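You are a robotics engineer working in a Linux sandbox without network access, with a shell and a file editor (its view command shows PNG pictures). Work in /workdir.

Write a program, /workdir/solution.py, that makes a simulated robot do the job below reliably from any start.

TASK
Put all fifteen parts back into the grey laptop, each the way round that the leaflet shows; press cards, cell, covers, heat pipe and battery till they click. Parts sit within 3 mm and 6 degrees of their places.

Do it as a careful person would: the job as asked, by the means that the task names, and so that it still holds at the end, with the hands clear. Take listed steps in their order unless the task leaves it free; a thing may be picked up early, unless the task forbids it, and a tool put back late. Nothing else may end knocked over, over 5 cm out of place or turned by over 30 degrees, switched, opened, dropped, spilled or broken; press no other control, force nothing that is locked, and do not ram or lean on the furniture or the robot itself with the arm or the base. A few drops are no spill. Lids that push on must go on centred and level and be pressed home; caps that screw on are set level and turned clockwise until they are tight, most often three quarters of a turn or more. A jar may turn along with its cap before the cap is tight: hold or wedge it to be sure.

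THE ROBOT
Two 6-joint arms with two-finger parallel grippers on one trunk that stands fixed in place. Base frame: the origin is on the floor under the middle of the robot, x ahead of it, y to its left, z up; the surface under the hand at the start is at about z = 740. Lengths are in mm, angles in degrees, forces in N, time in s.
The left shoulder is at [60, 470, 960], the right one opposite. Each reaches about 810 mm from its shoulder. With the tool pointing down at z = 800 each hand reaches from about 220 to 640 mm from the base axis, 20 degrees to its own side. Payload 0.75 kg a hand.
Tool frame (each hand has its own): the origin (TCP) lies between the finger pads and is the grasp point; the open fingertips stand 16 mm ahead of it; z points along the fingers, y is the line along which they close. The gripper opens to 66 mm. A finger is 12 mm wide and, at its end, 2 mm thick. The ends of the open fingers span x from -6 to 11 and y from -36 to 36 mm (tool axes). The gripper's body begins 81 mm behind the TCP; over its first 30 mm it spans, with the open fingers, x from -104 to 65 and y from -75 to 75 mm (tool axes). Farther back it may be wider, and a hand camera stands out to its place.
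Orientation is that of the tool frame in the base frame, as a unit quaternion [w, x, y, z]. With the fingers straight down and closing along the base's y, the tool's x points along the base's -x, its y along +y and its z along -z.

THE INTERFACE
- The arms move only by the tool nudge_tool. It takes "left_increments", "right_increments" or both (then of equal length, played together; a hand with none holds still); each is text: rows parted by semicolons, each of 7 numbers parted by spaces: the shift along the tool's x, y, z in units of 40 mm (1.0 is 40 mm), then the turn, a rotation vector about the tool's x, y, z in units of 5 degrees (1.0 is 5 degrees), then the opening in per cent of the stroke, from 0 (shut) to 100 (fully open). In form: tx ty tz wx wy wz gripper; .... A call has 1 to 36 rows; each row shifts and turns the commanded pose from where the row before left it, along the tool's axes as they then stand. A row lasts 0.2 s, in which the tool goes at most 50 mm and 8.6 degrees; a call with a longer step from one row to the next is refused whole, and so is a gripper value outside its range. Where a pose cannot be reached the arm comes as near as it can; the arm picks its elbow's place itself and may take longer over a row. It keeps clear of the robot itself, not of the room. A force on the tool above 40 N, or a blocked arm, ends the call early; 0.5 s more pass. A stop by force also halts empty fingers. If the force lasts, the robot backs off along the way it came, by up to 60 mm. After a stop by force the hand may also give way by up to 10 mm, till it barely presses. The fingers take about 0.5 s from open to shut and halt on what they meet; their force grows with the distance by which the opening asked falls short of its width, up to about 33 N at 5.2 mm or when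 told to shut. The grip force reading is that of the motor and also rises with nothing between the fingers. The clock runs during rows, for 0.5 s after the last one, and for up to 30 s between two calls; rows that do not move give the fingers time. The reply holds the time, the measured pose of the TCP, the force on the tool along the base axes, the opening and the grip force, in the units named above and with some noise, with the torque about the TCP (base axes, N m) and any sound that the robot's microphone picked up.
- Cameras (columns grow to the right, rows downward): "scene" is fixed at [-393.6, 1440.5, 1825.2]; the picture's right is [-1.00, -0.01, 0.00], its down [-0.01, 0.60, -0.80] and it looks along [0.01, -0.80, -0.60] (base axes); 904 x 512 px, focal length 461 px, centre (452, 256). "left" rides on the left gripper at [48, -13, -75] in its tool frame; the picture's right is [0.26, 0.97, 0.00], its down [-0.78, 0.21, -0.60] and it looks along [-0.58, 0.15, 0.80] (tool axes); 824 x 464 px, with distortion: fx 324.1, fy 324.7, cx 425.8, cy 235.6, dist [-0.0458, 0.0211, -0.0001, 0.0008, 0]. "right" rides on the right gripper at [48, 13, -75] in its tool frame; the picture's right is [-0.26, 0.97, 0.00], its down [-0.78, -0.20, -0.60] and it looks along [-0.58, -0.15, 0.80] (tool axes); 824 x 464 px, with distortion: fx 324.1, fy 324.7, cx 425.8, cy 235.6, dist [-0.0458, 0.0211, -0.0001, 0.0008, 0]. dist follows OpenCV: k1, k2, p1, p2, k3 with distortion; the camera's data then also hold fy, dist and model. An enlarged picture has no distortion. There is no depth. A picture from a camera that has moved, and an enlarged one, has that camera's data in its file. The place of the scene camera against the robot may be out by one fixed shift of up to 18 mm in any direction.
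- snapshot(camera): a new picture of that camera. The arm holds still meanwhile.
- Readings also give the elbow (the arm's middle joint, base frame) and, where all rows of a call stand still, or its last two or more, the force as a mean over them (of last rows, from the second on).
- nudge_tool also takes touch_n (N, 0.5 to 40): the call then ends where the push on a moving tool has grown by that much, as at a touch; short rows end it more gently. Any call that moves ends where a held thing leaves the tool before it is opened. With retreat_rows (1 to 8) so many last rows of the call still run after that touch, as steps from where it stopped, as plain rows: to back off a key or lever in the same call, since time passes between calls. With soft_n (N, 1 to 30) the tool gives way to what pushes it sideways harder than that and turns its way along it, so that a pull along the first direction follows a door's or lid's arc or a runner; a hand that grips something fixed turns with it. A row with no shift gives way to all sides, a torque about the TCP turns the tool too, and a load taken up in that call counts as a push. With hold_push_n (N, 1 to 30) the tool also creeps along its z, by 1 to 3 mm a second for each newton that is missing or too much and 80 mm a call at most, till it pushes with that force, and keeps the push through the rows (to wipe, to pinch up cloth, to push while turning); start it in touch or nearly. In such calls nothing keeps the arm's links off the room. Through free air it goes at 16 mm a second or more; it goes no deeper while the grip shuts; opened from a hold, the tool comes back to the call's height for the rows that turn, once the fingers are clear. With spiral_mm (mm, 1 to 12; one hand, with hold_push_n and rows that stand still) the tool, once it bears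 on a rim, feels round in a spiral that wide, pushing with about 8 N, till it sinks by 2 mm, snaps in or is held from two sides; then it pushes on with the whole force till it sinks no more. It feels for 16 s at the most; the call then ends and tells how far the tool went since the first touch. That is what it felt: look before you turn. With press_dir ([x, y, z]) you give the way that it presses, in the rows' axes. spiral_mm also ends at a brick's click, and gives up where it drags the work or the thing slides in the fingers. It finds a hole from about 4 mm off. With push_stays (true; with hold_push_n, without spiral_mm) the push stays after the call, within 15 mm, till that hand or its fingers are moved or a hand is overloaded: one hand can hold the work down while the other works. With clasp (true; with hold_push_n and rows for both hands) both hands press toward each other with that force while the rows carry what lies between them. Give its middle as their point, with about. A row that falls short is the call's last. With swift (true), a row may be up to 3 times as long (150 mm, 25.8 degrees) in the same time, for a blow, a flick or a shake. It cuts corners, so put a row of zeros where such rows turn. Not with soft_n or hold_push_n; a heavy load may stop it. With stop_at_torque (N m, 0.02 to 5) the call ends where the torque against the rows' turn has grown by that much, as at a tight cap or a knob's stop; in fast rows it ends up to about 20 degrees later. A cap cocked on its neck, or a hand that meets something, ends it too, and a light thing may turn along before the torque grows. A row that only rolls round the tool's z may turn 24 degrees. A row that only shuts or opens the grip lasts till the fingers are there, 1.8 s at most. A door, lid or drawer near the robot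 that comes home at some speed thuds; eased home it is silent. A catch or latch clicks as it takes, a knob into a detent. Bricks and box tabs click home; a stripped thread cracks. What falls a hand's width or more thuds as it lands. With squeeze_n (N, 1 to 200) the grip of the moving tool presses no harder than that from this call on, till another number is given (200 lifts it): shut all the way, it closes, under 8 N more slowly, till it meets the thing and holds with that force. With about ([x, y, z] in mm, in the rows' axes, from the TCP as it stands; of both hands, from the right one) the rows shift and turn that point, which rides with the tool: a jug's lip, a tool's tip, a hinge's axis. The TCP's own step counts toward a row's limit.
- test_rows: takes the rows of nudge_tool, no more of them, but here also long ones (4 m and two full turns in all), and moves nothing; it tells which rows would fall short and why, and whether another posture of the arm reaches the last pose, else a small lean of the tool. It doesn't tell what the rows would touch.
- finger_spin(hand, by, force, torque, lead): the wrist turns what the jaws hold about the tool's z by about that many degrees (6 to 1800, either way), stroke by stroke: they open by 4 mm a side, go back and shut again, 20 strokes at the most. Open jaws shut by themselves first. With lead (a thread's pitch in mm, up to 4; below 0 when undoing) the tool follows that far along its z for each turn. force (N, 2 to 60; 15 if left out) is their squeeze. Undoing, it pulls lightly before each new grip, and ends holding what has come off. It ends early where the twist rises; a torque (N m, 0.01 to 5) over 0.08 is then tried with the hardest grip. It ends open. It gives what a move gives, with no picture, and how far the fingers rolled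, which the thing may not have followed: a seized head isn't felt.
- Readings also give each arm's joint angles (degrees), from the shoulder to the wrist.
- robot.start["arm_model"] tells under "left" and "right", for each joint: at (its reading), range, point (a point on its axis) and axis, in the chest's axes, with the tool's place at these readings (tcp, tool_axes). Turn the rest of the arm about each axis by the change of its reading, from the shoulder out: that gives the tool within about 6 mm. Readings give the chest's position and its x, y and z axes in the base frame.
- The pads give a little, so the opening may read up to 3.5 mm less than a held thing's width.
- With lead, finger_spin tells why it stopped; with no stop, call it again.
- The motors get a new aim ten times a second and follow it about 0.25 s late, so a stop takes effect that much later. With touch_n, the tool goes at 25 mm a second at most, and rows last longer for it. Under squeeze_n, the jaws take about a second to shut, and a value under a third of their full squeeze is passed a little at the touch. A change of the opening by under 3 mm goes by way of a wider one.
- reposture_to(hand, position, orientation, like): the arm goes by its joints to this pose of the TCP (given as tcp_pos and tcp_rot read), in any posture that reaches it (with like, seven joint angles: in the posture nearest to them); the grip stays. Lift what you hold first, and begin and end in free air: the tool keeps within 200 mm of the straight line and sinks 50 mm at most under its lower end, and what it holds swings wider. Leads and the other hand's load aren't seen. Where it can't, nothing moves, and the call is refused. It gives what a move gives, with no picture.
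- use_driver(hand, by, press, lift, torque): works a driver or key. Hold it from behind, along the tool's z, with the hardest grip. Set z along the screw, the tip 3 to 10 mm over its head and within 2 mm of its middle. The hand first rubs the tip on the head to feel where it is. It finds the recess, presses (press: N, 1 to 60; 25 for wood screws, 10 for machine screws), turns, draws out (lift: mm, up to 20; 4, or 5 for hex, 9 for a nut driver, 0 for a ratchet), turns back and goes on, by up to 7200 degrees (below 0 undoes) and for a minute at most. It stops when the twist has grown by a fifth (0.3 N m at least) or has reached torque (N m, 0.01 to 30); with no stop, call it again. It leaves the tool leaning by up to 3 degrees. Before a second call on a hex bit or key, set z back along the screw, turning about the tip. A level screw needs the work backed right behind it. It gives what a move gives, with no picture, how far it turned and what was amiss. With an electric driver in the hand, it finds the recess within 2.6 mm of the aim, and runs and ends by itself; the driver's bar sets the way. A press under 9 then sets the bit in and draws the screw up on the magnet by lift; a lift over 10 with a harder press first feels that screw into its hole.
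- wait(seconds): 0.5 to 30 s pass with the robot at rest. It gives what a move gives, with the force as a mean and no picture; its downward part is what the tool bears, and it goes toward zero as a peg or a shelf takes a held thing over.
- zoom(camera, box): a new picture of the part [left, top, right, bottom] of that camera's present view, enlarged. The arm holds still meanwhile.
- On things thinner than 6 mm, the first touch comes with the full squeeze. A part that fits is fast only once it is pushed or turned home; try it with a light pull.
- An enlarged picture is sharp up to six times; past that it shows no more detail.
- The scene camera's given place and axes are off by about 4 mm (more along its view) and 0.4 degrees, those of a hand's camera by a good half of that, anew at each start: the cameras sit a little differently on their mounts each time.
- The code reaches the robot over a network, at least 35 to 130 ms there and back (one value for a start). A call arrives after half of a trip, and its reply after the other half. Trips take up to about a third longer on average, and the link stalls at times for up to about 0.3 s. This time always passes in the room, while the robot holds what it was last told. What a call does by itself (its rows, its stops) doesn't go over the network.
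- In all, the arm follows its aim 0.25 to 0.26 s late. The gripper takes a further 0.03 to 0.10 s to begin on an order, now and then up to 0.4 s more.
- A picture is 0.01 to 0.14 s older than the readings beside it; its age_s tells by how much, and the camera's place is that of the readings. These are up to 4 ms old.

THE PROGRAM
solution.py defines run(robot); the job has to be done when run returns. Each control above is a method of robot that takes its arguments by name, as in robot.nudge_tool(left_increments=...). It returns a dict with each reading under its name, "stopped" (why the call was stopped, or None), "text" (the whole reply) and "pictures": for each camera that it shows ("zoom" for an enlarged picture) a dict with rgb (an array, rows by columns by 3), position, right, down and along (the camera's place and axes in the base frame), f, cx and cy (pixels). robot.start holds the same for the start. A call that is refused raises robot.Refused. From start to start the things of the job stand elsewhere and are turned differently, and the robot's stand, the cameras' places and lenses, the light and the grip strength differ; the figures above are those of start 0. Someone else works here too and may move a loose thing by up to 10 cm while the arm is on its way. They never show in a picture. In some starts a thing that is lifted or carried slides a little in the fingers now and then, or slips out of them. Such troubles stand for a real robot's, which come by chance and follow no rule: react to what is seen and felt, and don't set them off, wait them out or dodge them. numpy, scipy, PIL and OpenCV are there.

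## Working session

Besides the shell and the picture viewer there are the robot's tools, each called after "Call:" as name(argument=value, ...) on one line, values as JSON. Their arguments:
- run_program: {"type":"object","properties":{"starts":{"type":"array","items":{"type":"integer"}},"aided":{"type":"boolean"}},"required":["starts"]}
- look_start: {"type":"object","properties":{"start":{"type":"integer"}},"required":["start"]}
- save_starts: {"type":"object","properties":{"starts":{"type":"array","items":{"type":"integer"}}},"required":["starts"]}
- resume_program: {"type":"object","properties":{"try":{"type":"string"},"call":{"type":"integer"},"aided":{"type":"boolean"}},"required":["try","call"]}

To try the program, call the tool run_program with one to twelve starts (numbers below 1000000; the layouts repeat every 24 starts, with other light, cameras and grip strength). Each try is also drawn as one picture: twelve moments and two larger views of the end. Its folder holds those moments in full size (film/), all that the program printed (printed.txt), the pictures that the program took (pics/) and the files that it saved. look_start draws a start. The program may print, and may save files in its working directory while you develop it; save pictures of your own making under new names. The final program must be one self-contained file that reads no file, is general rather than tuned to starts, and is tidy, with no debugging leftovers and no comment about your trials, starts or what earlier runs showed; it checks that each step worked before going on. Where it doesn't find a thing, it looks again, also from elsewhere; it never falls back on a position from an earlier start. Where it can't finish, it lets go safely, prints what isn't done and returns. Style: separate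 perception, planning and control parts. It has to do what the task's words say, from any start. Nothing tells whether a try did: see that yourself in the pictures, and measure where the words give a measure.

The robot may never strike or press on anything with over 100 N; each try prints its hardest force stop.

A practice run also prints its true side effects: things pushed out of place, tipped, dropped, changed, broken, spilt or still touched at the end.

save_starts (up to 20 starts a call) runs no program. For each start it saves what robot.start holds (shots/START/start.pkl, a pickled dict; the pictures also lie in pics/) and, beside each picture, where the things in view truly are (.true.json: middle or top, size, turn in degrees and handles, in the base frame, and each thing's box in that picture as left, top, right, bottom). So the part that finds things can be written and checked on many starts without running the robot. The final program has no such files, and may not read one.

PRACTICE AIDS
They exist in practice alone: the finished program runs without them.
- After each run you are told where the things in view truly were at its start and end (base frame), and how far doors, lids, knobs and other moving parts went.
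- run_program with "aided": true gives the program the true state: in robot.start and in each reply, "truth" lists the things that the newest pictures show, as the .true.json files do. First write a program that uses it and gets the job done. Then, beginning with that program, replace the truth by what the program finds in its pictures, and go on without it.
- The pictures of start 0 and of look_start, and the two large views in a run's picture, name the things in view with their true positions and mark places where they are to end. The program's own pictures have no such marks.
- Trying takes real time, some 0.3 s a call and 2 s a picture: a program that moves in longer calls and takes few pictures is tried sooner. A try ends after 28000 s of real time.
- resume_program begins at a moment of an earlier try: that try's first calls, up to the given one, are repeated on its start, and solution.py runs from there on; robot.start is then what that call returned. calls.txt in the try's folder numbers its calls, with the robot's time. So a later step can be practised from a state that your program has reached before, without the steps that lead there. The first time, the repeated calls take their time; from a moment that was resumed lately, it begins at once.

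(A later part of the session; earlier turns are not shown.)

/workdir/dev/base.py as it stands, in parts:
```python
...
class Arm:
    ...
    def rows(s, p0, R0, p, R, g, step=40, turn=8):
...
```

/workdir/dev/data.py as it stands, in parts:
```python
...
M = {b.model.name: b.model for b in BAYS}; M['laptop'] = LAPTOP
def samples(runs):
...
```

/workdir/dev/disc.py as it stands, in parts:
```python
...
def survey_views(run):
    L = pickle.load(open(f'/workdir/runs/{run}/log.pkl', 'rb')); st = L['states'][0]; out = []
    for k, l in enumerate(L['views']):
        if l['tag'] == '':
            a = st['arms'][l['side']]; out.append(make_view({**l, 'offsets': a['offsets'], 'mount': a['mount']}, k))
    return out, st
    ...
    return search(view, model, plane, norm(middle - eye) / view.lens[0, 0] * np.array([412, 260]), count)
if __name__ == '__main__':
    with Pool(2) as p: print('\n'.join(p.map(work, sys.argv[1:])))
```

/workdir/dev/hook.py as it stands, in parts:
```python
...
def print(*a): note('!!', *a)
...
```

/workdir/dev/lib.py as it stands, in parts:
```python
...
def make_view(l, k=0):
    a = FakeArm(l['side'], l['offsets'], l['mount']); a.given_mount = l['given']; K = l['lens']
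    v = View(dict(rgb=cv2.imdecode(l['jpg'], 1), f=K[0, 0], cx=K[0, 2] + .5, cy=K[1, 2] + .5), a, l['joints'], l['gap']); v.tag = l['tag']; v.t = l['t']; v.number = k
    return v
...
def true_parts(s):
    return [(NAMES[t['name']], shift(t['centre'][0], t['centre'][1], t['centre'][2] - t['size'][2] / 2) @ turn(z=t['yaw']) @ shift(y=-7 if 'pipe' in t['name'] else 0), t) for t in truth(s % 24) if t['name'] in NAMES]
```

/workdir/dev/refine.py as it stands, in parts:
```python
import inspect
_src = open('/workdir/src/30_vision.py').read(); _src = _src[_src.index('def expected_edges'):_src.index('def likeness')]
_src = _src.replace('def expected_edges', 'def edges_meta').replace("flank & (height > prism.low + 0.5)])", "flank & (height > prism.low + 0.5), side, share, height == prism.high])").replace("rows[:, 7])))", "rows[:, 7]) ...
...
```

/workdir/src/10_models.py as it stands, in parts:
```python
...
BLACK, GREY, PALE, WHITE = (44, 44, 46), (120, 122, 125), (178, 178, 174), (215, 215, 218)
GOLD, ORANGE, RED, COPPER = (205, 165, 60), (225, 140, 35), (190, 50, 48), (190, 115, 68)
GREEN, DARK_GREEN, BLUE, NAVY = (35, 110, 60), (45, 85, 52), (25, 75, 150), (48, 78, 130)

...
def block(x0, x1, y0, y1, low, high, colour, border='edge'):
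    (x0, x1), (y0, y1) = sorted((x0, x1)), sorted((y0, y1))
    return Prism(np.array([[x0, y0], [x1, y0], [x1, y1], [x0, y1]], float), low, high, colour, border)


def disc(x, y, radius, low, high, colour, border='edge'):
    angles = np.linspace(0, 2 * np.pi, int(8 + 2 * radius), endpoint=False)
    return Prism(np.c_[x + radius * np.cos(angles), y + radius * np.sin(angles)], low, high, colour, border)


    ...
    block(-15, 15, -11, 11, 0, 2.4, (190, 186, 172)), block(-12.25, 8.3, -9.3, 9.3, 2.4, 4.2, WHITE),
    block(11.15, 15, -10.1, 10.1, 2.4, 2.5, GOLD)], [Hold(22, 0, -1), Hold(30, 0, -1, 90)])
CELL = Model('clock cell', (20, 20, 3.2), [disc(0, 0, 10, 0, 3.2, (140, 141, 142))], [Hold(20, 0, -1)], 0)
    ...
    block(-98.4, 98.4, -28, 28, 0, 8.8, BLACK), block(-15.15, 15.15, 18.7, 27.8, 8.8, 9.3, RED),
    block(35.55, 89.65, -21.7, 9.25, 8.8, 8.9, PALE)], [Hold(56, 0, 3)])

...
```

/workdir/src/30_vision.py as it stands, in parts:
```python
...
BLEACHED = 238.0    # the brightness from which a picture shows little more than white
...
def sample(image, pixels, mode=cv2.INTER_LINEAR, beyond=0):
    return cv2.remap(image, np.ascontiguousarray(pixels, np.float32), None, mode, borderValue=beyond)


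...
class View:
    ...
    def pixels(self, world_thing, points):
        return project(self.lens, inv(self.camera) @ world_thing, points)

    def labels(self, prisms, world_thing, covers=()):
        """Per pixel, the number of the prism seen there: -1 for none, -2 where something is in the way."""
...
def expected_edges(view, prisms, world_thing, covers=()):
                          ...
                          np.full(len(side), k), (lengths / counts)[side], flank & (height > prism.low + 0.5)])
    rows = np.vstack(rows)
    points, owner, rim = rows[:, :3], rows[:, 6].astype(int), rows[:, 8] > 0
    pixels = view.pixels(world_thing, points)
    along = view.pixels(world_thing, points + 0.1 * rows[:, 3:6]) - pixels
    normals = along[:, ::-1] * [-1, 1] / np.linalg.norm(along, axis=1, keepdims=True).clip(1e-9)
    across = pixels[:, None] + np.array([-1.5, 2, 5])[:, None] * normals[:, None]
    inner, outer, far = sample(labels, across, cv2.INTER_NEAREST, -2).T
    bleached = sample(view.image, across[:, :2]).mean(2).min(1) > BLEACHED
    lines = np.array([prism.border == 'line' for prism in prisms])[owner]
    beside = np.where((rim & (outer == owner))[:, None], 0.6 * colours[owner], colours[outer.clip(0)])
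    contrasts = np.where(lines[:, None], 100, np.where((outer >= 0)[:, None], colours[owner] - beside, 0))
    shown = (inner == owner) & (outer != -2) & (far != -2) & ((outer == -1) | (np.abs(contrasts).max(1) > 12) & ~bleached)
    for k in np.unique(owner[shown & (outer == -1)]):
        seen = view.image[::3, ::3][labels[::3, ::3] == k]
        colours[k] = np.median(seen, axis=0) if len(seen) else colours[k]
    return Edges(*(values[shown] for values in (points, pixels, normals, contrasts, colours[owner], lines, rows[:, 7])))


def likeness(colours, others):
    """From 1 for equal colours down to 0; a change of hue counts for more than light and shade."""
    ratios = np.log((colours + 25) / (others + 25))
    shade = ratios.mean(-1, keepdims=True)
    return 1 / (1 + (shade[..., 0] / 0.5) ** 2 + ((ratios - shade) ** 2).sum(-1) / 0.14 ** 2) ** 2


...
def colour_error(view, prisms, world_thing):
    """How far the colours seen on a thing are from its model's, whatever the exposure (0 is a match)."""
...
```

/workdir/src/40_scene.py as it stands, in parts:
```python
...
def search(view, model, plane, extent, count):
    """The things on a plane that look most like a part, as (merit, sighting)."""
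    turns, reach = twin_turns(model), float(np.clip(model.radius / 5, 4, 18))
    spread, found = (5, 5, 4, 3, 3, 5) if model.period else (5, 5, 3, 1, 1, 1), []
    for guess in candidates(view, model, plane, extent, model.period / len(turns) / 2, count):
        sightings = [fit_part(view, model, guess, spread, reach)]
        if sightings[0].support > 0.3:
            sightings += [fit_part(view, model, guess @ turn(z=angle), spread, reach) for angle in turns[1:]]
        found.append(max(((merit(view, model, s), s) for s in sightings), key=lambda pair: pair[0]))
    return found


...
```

```bash
cd /workdir && cat > dev/ed.py <<'EOF'
def sub(path, old, new, count=1):
    path = '/workdir/' + path
    s = open(path).read(); assert old in s, (path, old[:70]); open(path, 'w').write(s.replace(old, new, count))
def between(path, start, end, new):
    path = '/workdir/' + path
    s = open(path).read(); a = s.index(start); b = s.index(end, a) if end else len(s); open(path, 'w').write(s[:a] + new + s[b:])
EOF
python - <<'EOF'
exec(open('/workdir/dev/ed.py').read())
p = 'src/30_vision.py'
sub(p, "    bleached = sample(view.image, across[:, :2]).mean(2).min(1) > BLEACHED\n", "")
sub(p, "    shown = (inner == owner) &", "    bleached = (sample(view.image, across[:, :2]).mean(2).min(1) > BLEACHED) & (np.abs(contrasts).max(1) < 60)\n    shown = (inner == owner) &")
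sub(p, "        colours[k] = np.median(seen, axis=0) if len(seen) else colours[k]\n", "        if len(seen) and likeness(seen := np.median(seen, axis=0), colours[k]) > 0.03:\n            colours[k] = seen\n")
p = 'src/40_scene.py'
sub(p, "spread, found = (5, 5, 4, 3, 3, 5) if model.period else (5, 5, 3, 1, 1, 1), []", "spread, found = (7, 7, 4, 3, 3, 5) if model.period else (3, 3, 3, 1, 1, 1), []")
EOF
sed -i 's/^def likeness/def likeness/' src/30_vision.py
export OMP_NUM_THREADS=1; time python dev/disc.py 013_start0 013_start1 013_start11 013_start20 | grep -v "memory\|touchpad\|port"
```

```text
013_start0
  speaker        11:0.90 5:0.86 12:0.76 12:0.26 11:0.07
  fan            5:0.87 5:0.86 11:0.84 11:0.83 11:0.83
  wireless card  11:0.49 11:0.46X
  clock cell     11:0.82 6:0.57X 12:0.57X 11:0.53X 5:0.52X 5:0.49X
  drive card     12:0.75 11:0.67
  shield         5:0.98 6:0.98 6:0.98 11:0.51X 11:0.49X 12:0.49X 6:0.48X 12:0.47X 12:0.45X
  heat spreader  11:0.67 11:0.66
  heat pipe      1:0.80 7:0.67 4:0.51 10:0.47 7:0.36
  battery        11:0.65 12:0.60?
  31 s
013_start1
  speaker        6:0.90 12:0.88 11:0.45X 12:0.45X 12:0.09
  fan            11:0.88 5:0.86 5:0.79 5:-0.11?
  wireless card  11:0.64
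  clock cell     12:0.91 11:0.87 11:0.63X 5:0.49X 5:0.47X 6:0.47X
  drive card     11:0.71 12:0.66
  shield         6:0.98 6:0.98 6:0.89X
  heat spreader  11:0.67 11:0.67 12:0.63 12:0.60
  heat pipe      7:0.83 1:0.77 10:0.65 4:0.34
  battery        11:0.89 12:0.76
  31 s
013_start11
  speaker        12:0.93 11:0.90 12:0.56X 6:0.44 6:-0.01
  fan            6:0.85 6:0.85 12:0.79 12:0.78 11:0.75 11:0.75 11:-0.21?
  wireless card  11:0.65
  clock cell     11:0.86 6:0.63X 5:0.54X 11:0.50X 6:0.50X 12:0.47X
  drive card     12:0.65 11:0.65 11:0.48X
  shield         6:0.97 6:0.97 5:0.97 6:0.50X 6:0.47X
  heat spreader  11:0.68 11:0.65
  heat pipe      1:0.84 4:0.58 4:0.34
  battery        12:0.75
  32 s
013_start20
  speaker        6:0.90 12:0.89 5:0.89 11:0.86 5:0.39 5:0.11
  fan            12:0.75 6:0.73 6:0.73 11:0.70 11:0.70 12:0.45 6:0.23? 12:0.13 11:0.06
  wireless card  11:0.62
  clock cell     12:0.90 11:0.86 6:0.58X 6:0.52X 11:0.50X 5:0.49X 6:0.47X
  drive card     11:0.70 11:0.69 12:0.63 12:0.63
  shield         6:0.85 6:0.46X
  heat spreader  12:0.73 11:0.64 11:0.64
  heat pipe      1:0.80 7:0.78 4:0.64 10:0.62 7:-0.05
  battery        11:0.74 11:0.74 12:0.66 12:0.66
  30 s
real	1m3.602s
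user	1m55.617s
sys	0m9.001s
```

```bash
cd /workdir && export OMP_NUM_THREADS=1; cat > /tmp/d2.py <<'EOF'
exec(open('/workdir/dev/disc.py').read().split("if __name__")[0])
for run in sys.argv[1:]:
  views, st = survey_views(run)
  for model, T, t in true_parts(int(run.split('start')[1])):
    for k in (5, 6, 11, 12):
        v = views[k]; px = v.pixels(T, np.zeros(3))
        if not (30 < px[0] < 794 and 30 < px[1] < 434) or v.hidden[int(px[1]), int(px[0])]: continue
        s = fit(v, model.prisms, T, (5, 5, 4, 3, 3, 5), 8); lab = v.labels(model.prisms, s.pose); o = ''
        for c in dict.fromkeys(q.colour for q in model.prisms):
            seen = v.image[np.isin(lab, [i for i, q in enumerate(model.prisms) if q.colour == c])]
            if len(seen): o += f' {c}->{np.median(seen, axis=0).astype(int).tolist()} {likeness(np.median(seen, axis=0), np.array(c)):.3f};'
        print(f'{model.name[:8]:8} {run[9:]:2} {s.support:.2f} {colour_error(v, model.prisms, s.pose):.2f}', o.replace(', ', ',')); break
EOF
python /tmp/d2.py 013_start0 013_start1 013_start11 013_start20 | sort
```

```text
battery  0  0.72 0.07  (44,44,46)->[89,91,92] 0.240; (190,50,48)->[248,113,109] 0.023; (178,178,174)->[224,227,227] 0.674;
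battery  1  0.95 0.05  (44,44,46)->[59,58,55] 0.602; (190,50,48)->[183,69,63] 0.107; (178,178,174)->[206,204,196] 0.871;
battery  11 0.87 0.12  (44,44,46)->[51,56,59] 0.653; (190,50,48)->[130,51,52] 0.033; (178,178,174)->[155,164,169] 0.640;
battery  20 0.78 0.04  (44,44,46)->[42,44,45] 0.956; (190,50,48)->[164,56,55] 0.154; (178,178,174)->[178,180,185] 0.849;
clock ce 0  0.92 0.02  (140,141,142)->[179,183,179] 0.698;
clock ce 1  0.93 0.04  (140,141,142)->[112,112,103] 0.520;
clock ce 11 0.88 0.03  (140,141,142)->[110,119,120] 0.663;
clock ce 20 0.73 0.02  (140,141,142)->[111,116,116] 0.758;
drive ca 0  0.78 0.09  (44,44,46)->[63,66,67] 0.593; (215,215,218)->[251,252,252] 0.857; (205,165,60)->[180,162,100] 0.015;
drive ca 1  0.79 0.09  (44,44,46)->[39,40,38] 0.787; (215,215,218)->[193,191,185] 0.790; (205,165,60)->[128,108,59] 0.028;
drive ca 11 0.77 0.11  (44,44,46)->[37,42,44] 0.673; (215,215,218)->[181,193,199] 0.702; (205,165,60)->[122,110,67] 0.012;
drive ca 20 0.81 0.12  (44,44,46)->[32,35,37] 0.701; (215,215,218)->[153,157,161] 0.555; (205,165,60)->[108,94,58] 0.011;
fan      0  0.92 0.08  (44,44,46)->[52,55,57] 0.802; (225,140,35)->[250,171,66] 0.060; (170,182,190)->[235,250,254] 0.565;
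fan      0  0.96 0.09  (44,44,46)->[44,45,45] 0.960; (225,140,35)->[224,147,59] 0.048; (170,182,190)->[198,213,215] 0.841;
fan      1  0.95 0.10  (44,44,46)->[33,34,34] 0.771; (225,140,35)->[193,120,47] 0.052; (170,182,190)->[165,176,178] 0.932;
fan      1  0.96 0.08  (44,44,46)->[31,31,30] 0.615; (225,140,35)->[178,106,36] 0.112; (170,182,190)->[156,164,164] 0.800;
fan      11 0.87 0.11  (44,44,46)->[37,41,44] 0.707; (225,140,35)->[190,127,60] 0.014; (170,182,190)->[168,189,204] 0.766;
fan      11 0.96 0.10  (44,44,46)->[29,33,36] 0.519; (225,140,35)->[174,113,45] 0.034; (170,182,190)->[152,170,183] 0.796;
fan      20 0.82 0.12  (44,44,46)->[32,34,37] 0.713; (225,140,35)->[174,114,54] 0.013; (170,182,190)->[156,169,183] 0.888;
fan      20 0.84 0.11  (44,44,46)->[51,54,58] 0.743; (225,140,35)->[214,143,77] 0.008; (170,182,190)->[190,207,227] 0.739;
heat pip 0  0.64 0.07  (190,115,68)->[190,128,85] 0.327;
heat pip 1  0.62 0.06  (190,115,68)->[231,155,106] 0.254;
heat pip 20 0.84 0.10  (190,115,68)->[115,74,52] 0.116;
heat spr 0  0.80 0.13  (10,35,80)->[23,64,121] 0.363; (25,75,150)->[52,98,159] 0.041;
heat spr 1  0.76 0.15  (10,35,80)->[6,33,68] 0.597; (25,75,150)->[33,64,101] 0.021;
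heat spr 11 0.81 0.13  (10,35,80)->[11,44,92] 0.532; (25,75,150)->[35,70,120] 0.048;
heat spr 20 0.76 0.14  (10,35,80)->[9,39,82] 0.667; (25,75,150)->[27,57,102] 0.049;
memory m 0  0.62 0.17  (35,110,60)->[105,144,108] 0.011; (205,165,60)->[208,208,121] 0.014; (44,44,46)->[61,68,64] 0.482; (215,215,218)->[235,239,231] 0.870;
memory m 0  0.68 0.17  (35,110,60)->[83,129,88] 0.021; (205,165,60)->[165,162,86] 0.024; (44,44,46)->[54,61,58] 0.577; (215,215,218)->[235,240,230] 0.841;
memory m 1  0.63 0.18  (35,110,60)->[61,96,67] 0.022; (205,165,60)->[123,121,62] 0.022; (44,44,46)->[40,46,43] 0.664; (215,215,218)->[216,219,214] 0.944;
memory m 1  0.69 0.18  (35,110,60)->[74,105,75] 0.013; (205,165,60)->[159,148,79] 0.029; (44,44,46)->[43,49,46] 0.683; (215,215,218)->[216,221,214] 0.926;
memory m 11 0.61 0.18  (35,110,60)->[54,90,65] 0.029; (205,165,60)->[111,115,64] 0.011; (44,44,46)->[33,40,41] 0.462; (215,215,218)->[193,203,206] 0.858;
memory m 11 0.62 0.20  (35,110,60)->[75,106,84] 0.013; (205,165,60)->[168,164,95] 0.015; (44,44,46)->[40,48,49] 0.505; (215,215,218)->[194,204,207] 0.851;
memory m 20 0.63 0.17  (35,110,60)->[67,107,82] 0.025; (205,165,60)->[146,145,82] 0.015; (44,44,46)->[43,50,52] 0.566; (215,215,218)->[224,234,241] 0.831;
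memory m 20 0.83 0.17  (35,110,60)->[60,104,77] 0.039; (205,165,60)->[129,131,74] 0.012; (44,44,46)->[42,48,51] 0.598; (215,215,218)->[226,234,243] 0.835;
port boa 0  0.96 0.12  (190,50,48)->[170,66,60] 0.079; (44,44,46)->[71,50,50] 0.085; (150,150,148)->[150,153,145] 0.942;
port boa 1  0.94 0.13  (190,50,48)->[133,50,45] 0.066; (44,44,46)->[53,36,36] 0.090; (150,150,148)->[114,115,109] 0.637;
port boa 11 0.93 0.13  (190,50,48)->[121,47,46] 0.035; (44,44,46)->[47,34,36] 0.181; (150,150,148)->[108,115,116] 0.546;
port boa 20 0.94 0.13  (190,50,48)->[140,57,57] 0.032; (44,44,46)->[55,41,45] 0.228; (150,150,148)->[135,142,146] 0.736;
shield   0  1.00 0.02  (178,178,174)->[193,193,182] 0.908; (44,44,46)->[153,152,142] 0.047;
shield   1  1.00 0.02  (178,178,174)->[176,174,165] 0.927; (44,44,46)->[134,133,124] 0.068;
shield   11 0.99 0.02  (178,178,174)->[144,149,149] 0.742; (44,44,46)->[114,119,119] 0.106;
shield   20 1.00 0.03  (178,178,174)->[171,175,180] 0.808; (44,44,46)->[121,125,130] 0.087;
speaker  0  0.93 0.07  (44,44,46)->[40,43,45] 0.868; (120,122,125)->[119,124,124] 0.972; (60,100,190)->[78,119,188] 0.213;
speaker  0  0.96 0.06  (44,44,46)->[59,62,67] 0.583; (120,122,125)->[164,167,175] 0.579; (60,100,190)->[96,133,208] 0.104;
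speaker  1  0.95 0.07  (44,44,46)->[22,24,25] 0.426; (120,122,125)->[79,79,78] 0.419; (60,100,190)->[51,73,112] 0.055;
speaker  1  0.96 0.06  (44,44,46)->[34,38,39] 0.720; (120,122,125)->[111,114,115] 0.961; (60,100,190)->[68,95,150] 0.095;
speaker  11 0.84 0.40  (44,44,46)->[10,13,16] 0.117; (120,122,125)->[32,35,37] 0.053; (60,100,190)->[24,37,63] 0.027;
speaker  11 0.97 0.08  (44,44,46)->[29,33,37] 0.474; (120,122,125)->[89,97,104] 0.543; (60,100,190)->[64,97,161] 0.261;
speaker  20 0.93 0.06  (44,44,46)->[25,28,32] 0.412; (120,122,125)->[79,83,88] 0.482; (60,100,190)->[53,79,136] 0.208;
speaker  20 0.95 0.07  (44,44,46)->[36,39,45] 0.570; (120,122,125)->[114,120,132] 0.689; (60,100,190)->[72,105,174] 0.221;
touchpad 0  0.83 0.09  (45,85,52)->[70,106,84] 0.220; (215,215,218)->[253,254,241] 0.723; (225,140,35)->[245,184,79] 0.019; (44,44,46)->[53,68,64] 0.254;
touchpad 1  0.84 0.09  (45,85,52)->[46,69,51] 0.284; (215,215,218)->[198,191,169] 0.336; (225,140,35)->[187,122,42] 0.098; (44,44,46)->[34,59,39] 0.046;
touchpad 11 0.90 0.10  (45,85,52)->[37,63,51] 0.210; (215,215,218)->[183,190,181] 0.757; (225,140,35)->[171,121,47] 0.028; (44,44,46)->[28,39,40] 0.204;
touchpad 20 0.87 0.10  (45,85,52)->[34,58,45] 0.243; (215,215,218)->[163,160,152] 0.476; (225,140,35)->[153,103,42] 0.021; (44,44,46)->[27,38,36] 0.226;
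wireless 0  0.60 0.13  (190,186,172)->[244,245,237] 0.548; (215,215,218)->[254,254,253] 0.837; (205,165,60)->[246,232,190] 0.003;
wireless 1  0.83 0.16  (190,186,172)->[164,161,150] 0.882; (215,215,218)->[199,197,189] 0.779; (205,165,60)->[172,157,115] 0.005;
wireless 11 0.85 0.20  (190,186,172)->[163,171,172] 0.456; (215,215,218)->[202,214,220] 0.800; (205,165,60)->[172,171,144] 0.002;
wireless 20 0.81 0.17  (190,186,172)->[152,154,152] 0.594; (215,215,218)->[179,183,187] 0.818; (205,165,60)->[157,145,113] 0.004;
```

```bash
cd /workdir && export OMP_NUM_THREADS=1; cat dev/bench.py; cat > /tmp/d3.py <<'EOF'
exec(open('/workdir/dev/data.py').read())
import collections
S = samples(['013_start0', '013_start1', '013_start11', '013_start20']); R = collections.defaultdict(list)
for s in S:
    if s['name'] == 'laptop' or s['support'] < 0.8 or 'approach' not in s['by']: continue
    model = M[s['name']]; v = make_view(s['log']); T = fit(v, model.prisms, s['pose'], (2, 2, 2, 1, 1, 2), 3).pose; lab = v.labels(model.prisms, T); rows = []
    for c in dict.fromkeys(q.colour for q in model.prisms):
        seen = v.image[np.isin(lab, [i for i, q in enumerate(model.prisms) if q.colour == c])]
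        if len(seen) > 30: rows.append((c, np.median(seen, axis=0), len(seen) ** .5))
    g = np.exp(np.average([np.log((m + 25) / (np.array(c) + 25)).mean() for c, m, w in rows], weights=[r[2] for r in rows]))
    for c, m, w in rows: R[model.name, c].append((m + 25) / g - 25)
for k, v in sorted(R.items()): print(k, np.median(v, axis=0).round(), np.std(v, axis=0).round(), len(v))
EOF
python /tmp/d3.py
```

```text
"fit from perturbed guesses"
exec(open('/workdir/dev/data.py').read())
from multiprocessing import Pool
cv2.setNumThreads(1)
S = [s for s in pickle.load(open('/tmp/G.pkl','rb')) if s['wide'] > 0.66][::2]
def work(i):
    s = S[i]; v = make_view(s['log']); m = M[s['name']]; rng = np.random.default_rng(i); out = []
    ref = fit(v, m.prisms, s['gold'], (3, 3, 3, 2, 2, 3), 1.0)
    for sig, reach in ((1.5, 4), (3, 8)):
        g = ref.pose @ shift(*rng.normal(size=3) * sig) @ turn(*rng.normal(size=3) * [1, 1, sig * .7]); t = time.time()
        f = fit(v, m.prisms, g, (2 * sig, 2 * sig, 2 * sig, 2, 2, 4), reach); e = inv(ref.pose) @ f.pose
        if '-v' in sys.argv and (norm(e[:2,3])>.8 or abs(e[2,3])>1.5): print(m.name, s['run'], s['k'], s['by'], sig, f'{ref.support:.2f} {f.support:.2f}', e[:3,3].round(1), rotvec(e).round(1), 'guess', (inv(ref.pose)@g)[:3,3].round(1), rotvec(inv(ref.pose)@g).round(1))
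        out += [norm(e[:2, 3]), abs(e[2, 3]), f.support, time.time() - t]
    a = rng.uniform(0, 6.3); g = ref.pose @ shift(*(m.radius + 15) * np.array([np.cos(a), np.sin(a)])) @ turn(z=rng.uniform(0, 360))
    f = fit(v, m.prisms, g, (4, 4, 4, 2, 2, 4), 5)
    return out + [ref.support, f.support * (f.length > 0.45 * min(sum(m.size[:2]), 150))]
if __name__ == '__main__':
    with Pool(2) as p: R = np.array(p.map(work, range(len(S)), 8))
    for n in M:
        r = R[[s['name'] == n for s in S]]
        if len(r): print(f'{n:14}', len(r), 'bad', ((r[:, 0] > .8) | (r[:, 1] > 1.5)).sum(), ((r[:, 4] > .8) | (r[:, 5] > 1.5)).sum(), 'ms', (r[:, [3, 7]].mean(0) * 1000).round(), 'true', np.percentile(r[:, 8], [0, 10, 50]), 'false', np.percentile(r[:, 9], [50, 90, 100]))
('battery', (44, 44, 46)) [41. 43. 45.] [0. 2. 2.] 2
('battery', (178, 178, 174)) [190. 196. 199.] [4. 1. 5.] 2
('battery', (190, 50, 48)) [161.  53.  50.] [27.  5.  3.] 2
('clock cell', (140, 141, 142)) [138. 143. 143.] [4. 1. 4.] 24
('drive card', (44, 44, 46)) [46. 48. 49.] [2. 1. 3.] 9
('drive card', (205, 165, 60)) [152. 135.  73.] [7. 5. 5.] 9
('drive card', (215, 215, 218)) [208. 217. 217.] [10.  7.  7.] 9
('fan', (44, 44, 46)) [41. 43. 45.] [3. 2. 2.] 6
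('fan', (170, 182, 190)) [188. 204. 214.] [7. 7. 8.] 6
('fan', (225, 140, 35)) [194. 125.  49.] [18. 14.  7.] 6
('heat pipe', (190, 115, 68)) [177. 113.  76.] [4. 0. 2.] 22
('heat spreader', (10, 35, 80)) [11. 37. 78.] [2. 2. 4.] 4
('heat spreader', (25, 75, 150)) [ 35.  72. 124.] [2. 2. 5.] 4
('memory module', (35, 110, 60)) [ 56. 106.  71.] [2. 2. 3.] 8
('memory module', (44, 44, 46)) [38. 42. 44.] [4. 3. 2.] 8
('memory module', (205, 165, 60)) [118. 115.  58.] [2. 2. 3.] 8
('memory module', (215, 215, 218)) [233. 240. 242.] [ 9.  9. 12.] 8
('port board', (44, 44, 46)) [49. 46. 47.] [4. 3. 4.] 4
('port board', (150, 150, 148)) [141. 141. 137.] [ 9.  8. 11.] 4
('port board', (190, 50, 48)) [153.  62.  59.] [10.  2.  2.] 4
('shield', (44, 44, 46)) [90. 89. 85.] [5. 4. 5.] 6
('shield', (178, 178, 174)) [159. 160. 153.] [3. 2. 5.] 6
('speaker', (44, 44, 46)) [41. 44. 45.] [2. 2. 3.] 8
('speaker', (60, 100, 190)) [ 72. 112. 190.] [ 4. 10. 21.] 8
('speaker', (120, 122, 125)) [117. 123. 126.] [6. 5. 7.] 8
('touchpad', (44, 44, 46)) [38. 44. 49.] [4. 6. 8.] 5
('touchpad', (45, 85, 52)) [49. 74. 60.] [3. 1. 1.] 5
('touchpad', (215, 215, 218)) [209. 217. 199.] [8. 8. 8.] 5
('touchpad', (225, 140, 35)) [204. 139.  38.] [8. 4. 4.] 5
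('wireless card', (190, 186, 172)) [178. 175. 171.] [6. 5. 8.] 8
('wireless card', (205, 165, 60)) [171. 165. 139.] [14.  9. 12.] 8
('wireless card', (215, 215, 218)) [203. 204. 201.] [9. 8. 8.] 8
```

```bash
cd /workdir && python - <<'EOF'
exec(open('/workdir/dev/ed.py').read())
p = 'src/10_models.py'
sub(p, "(205, 165, 60), (225, 140, 35), (190, 50, 48), (190, 115, 68)", "(180, 155, 75), (205, 135, 48), (168, 58, 54), (182, 116, 74)")
sub(p, "(35, 110, 60), (45, 85, 52), (25, 75, 150), (48, 78, 130)", "(56, 106, 71), (48, 77, 58), (35, 72, 124), (48, 78, 130)")
sub(p, "(170, 182, 190)", "(185, 198, 208)")
sub(p, "(60, 100, 190)", "(70, 108, 185)")
sub(p, "block(11.15, 15, -10.1, 10.1, 2.4, 2.5, GOLD)", "block(11.15, 15, -10.1, 10.1, 2.4, 2.5, (182, 170, 125))")
sub(p, "8.8, 8.9, PALE)", "8.8, 8.9, (195, 197, 198))")
sub('src/30_vision.py', "colours[k]) > 0.03:", "colours[k]) > 0.005:")
EOF
export OMP_NUM_THREADS=1; time python dev/disc.py 013_start0 013_start1 013_start11 013_start20; python dev/bench.py
```

```text
013_start0
  speaker        11:0.91 5:0.89 12:0.76 12:0.29 11:0.07
  touchpad       11:0.81 12:0.80
  fan            5:0.92 5:0.91 11:0.89 11:0.89 11:0.88
  memory module  5:0.91 5:0.91 6:0.90 6:0.89 6:0.26
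  port board     5:0.88 6:0.86
  wireless card  11:0.73 5:0.67X 12:0.63X 11:0.62X 12:0.52X 12:0.52X 11:0.47X
  clock cell     11:0.82 6:0.57X 12:0.57X 11:0.53X 5:0.52X 5:0.49X
  drive card     12:0.87 11:0.75
  shield         5:0.98 6:0.98 6:0.98 11:0.51X 11:0.49X 12:0.49X 6:0.48X 12:0.47X 12:0.45X
  heat spreader  11:0.75 11:0.74
  heat pipe      1:0.83 7:0.71 4:0.54 10:0.48
  battery        11:0.71 12:0.60?
  42 s
013_start1
  speaker        6:0.92 12:0.91 11:0.46X 12:0.08
  touchpad       12:0.82 11:0.81
  fan            11:0.92 5:0.91 5:0.89 5:-0.06?
  memory module  5:0.92 5:0.89 6:0.89 6:0.87 6:0.47 6:0.43
  port board     6:0.90 5:0.86
  wireless card  11:0.89 12:0.54X 11:0.53X 12:0.51X 12:0.48X
  clock cell     12:0.91 11:0.87 11:0.63X 5:0.49X 5:0.47X 6:0.47X
  drive card     11:0.82 12:0.76
  shield         6:0.98 6:0.98 6:0.89X
  heat spreader  12:0.80 12:0.80 11:0.77 11:0.77
  heat pipe      1:0.80 10:0.68 4:0.37
  battery        11:0.88 12:0.74
  44 s
013_start11
  speaker        12:0.95 11:0.92 12:0.58X 11:0.55X 6:0.44 6:-0.01
  touchpad       11:0.85 12:0.84
  fan            6:0.90 6:0.90 12:0.84 12:0.83 11:0.80 11:0.80 11:-0.21?
  memory module  5:0.89 5:0.89 6:0.89 6:0.87
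  port board     6:0.90 5:0.85
  wireless card  11:0.91 12:0.52X 12:0.51X
  clock cell     11:0.86 6:0.63X 5:0.54X 11:0.50X 6:0.50X 12:0.47X
  drive card     11:0.73 12:0.71
  shield         6:0.97 6:0.97 5:0.97 6:0.50X 6:0.47X
  heat spreader  11:0.78 11:0.77
  heat pipe      1:0.88 4:0.62 10:0.46X 4:0.39
  battery        12:0.72
  43 s
013_start20
  speaker        6:0.92 12:0.91 5:0.90 11:0.88 5:0.37 5:0.11
  touchpad       11:0.82 11:0.82 12:0.77 12:0.77
  fan            6:0.88 6:0.88 11:0.86 11:0.85 12:0.79 12:0.49 6:0.28? 11:0.12 12:0.10
  memory module  5:0.91 6:0.88 6:0.86
  port board     6:0.87 5:0.86
  wireless card  11:0.88 12:0.56X 6:0.56X 12:0.56X 12:0.49X 11:0.49X
  clock cell     12:0.90 11:0.86 6:0.58X 6:0.52X 11:0.50X 5:0.49X 6:0.47X
  drive card     11:0.79 11:0.78 12:0.75 12:0.73
  shield         6:0.85 6:0.46X
  heat spreader  12:0.87 11:0.72 11:0.71
  heat pipe      1:0.84 7:0.82 4:0.68 10:0.66 10:0.14 7:-0.03
  battery        11:0.75 11:0.75 12:0.64 12:0.64
  54 s
speaker        36 bad 0 1 ms [49. 57.] true [0.92 0.93 0.96] false [0.13 0.25 0.41]
touchpad       20 bad 0 2 ms [74. 85.] true [0.84 0.86 0.9 ] false [0.1  0.19 0.27]
fan            26 bad 0 0 ms [71. 81.] true [0.87 0.92 0.96] false [0.11 0.26 0.31]
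memory module  32 bad 1 0 ms [75. 89.] true [0.91 0.93 0.97] false [0.14 0.29 0.42]
port board     18 bad 0 0 ms [48. 55.] true [0.81 0.82 0.9 ] false [0.09 0.22 0.26]
wireless card  23 bad 0 0 ms [42. 48.] true [0.82 0.86 0.91] false [0.24 0.37 0.54]
clock cell     50 bad 1 2 ms [22. 23.] true [0.7  0.81 0.95] false [0.16 0.35 0.71]
drive card     41 bad 3 6 ms [64. 74.] true [0.68 0.77 0.88] false [0.15 0.3  0.46]
shield         25 bad 1 4 ms [198. 222.] true [0.87 0.89 1.  ] false [0.21 0.31 0.37]
heat spreader  17 bad 1 3 ms [109. 123.] true [0.88 0.92 0.94] false [0.09 0.18 0.23]
heat pipe      17 bad 0 0 ms [59. 66.] true [0.8  0.81 0.87] false [0.   0.   0.02]
battery        24 bad 3 1 ms [65. 78.] true [0.79 0.86 0.93] false [0.11 0.25 0.64]
real	1m39.723s
user	2m52.683s
sys	0m11.456s
```

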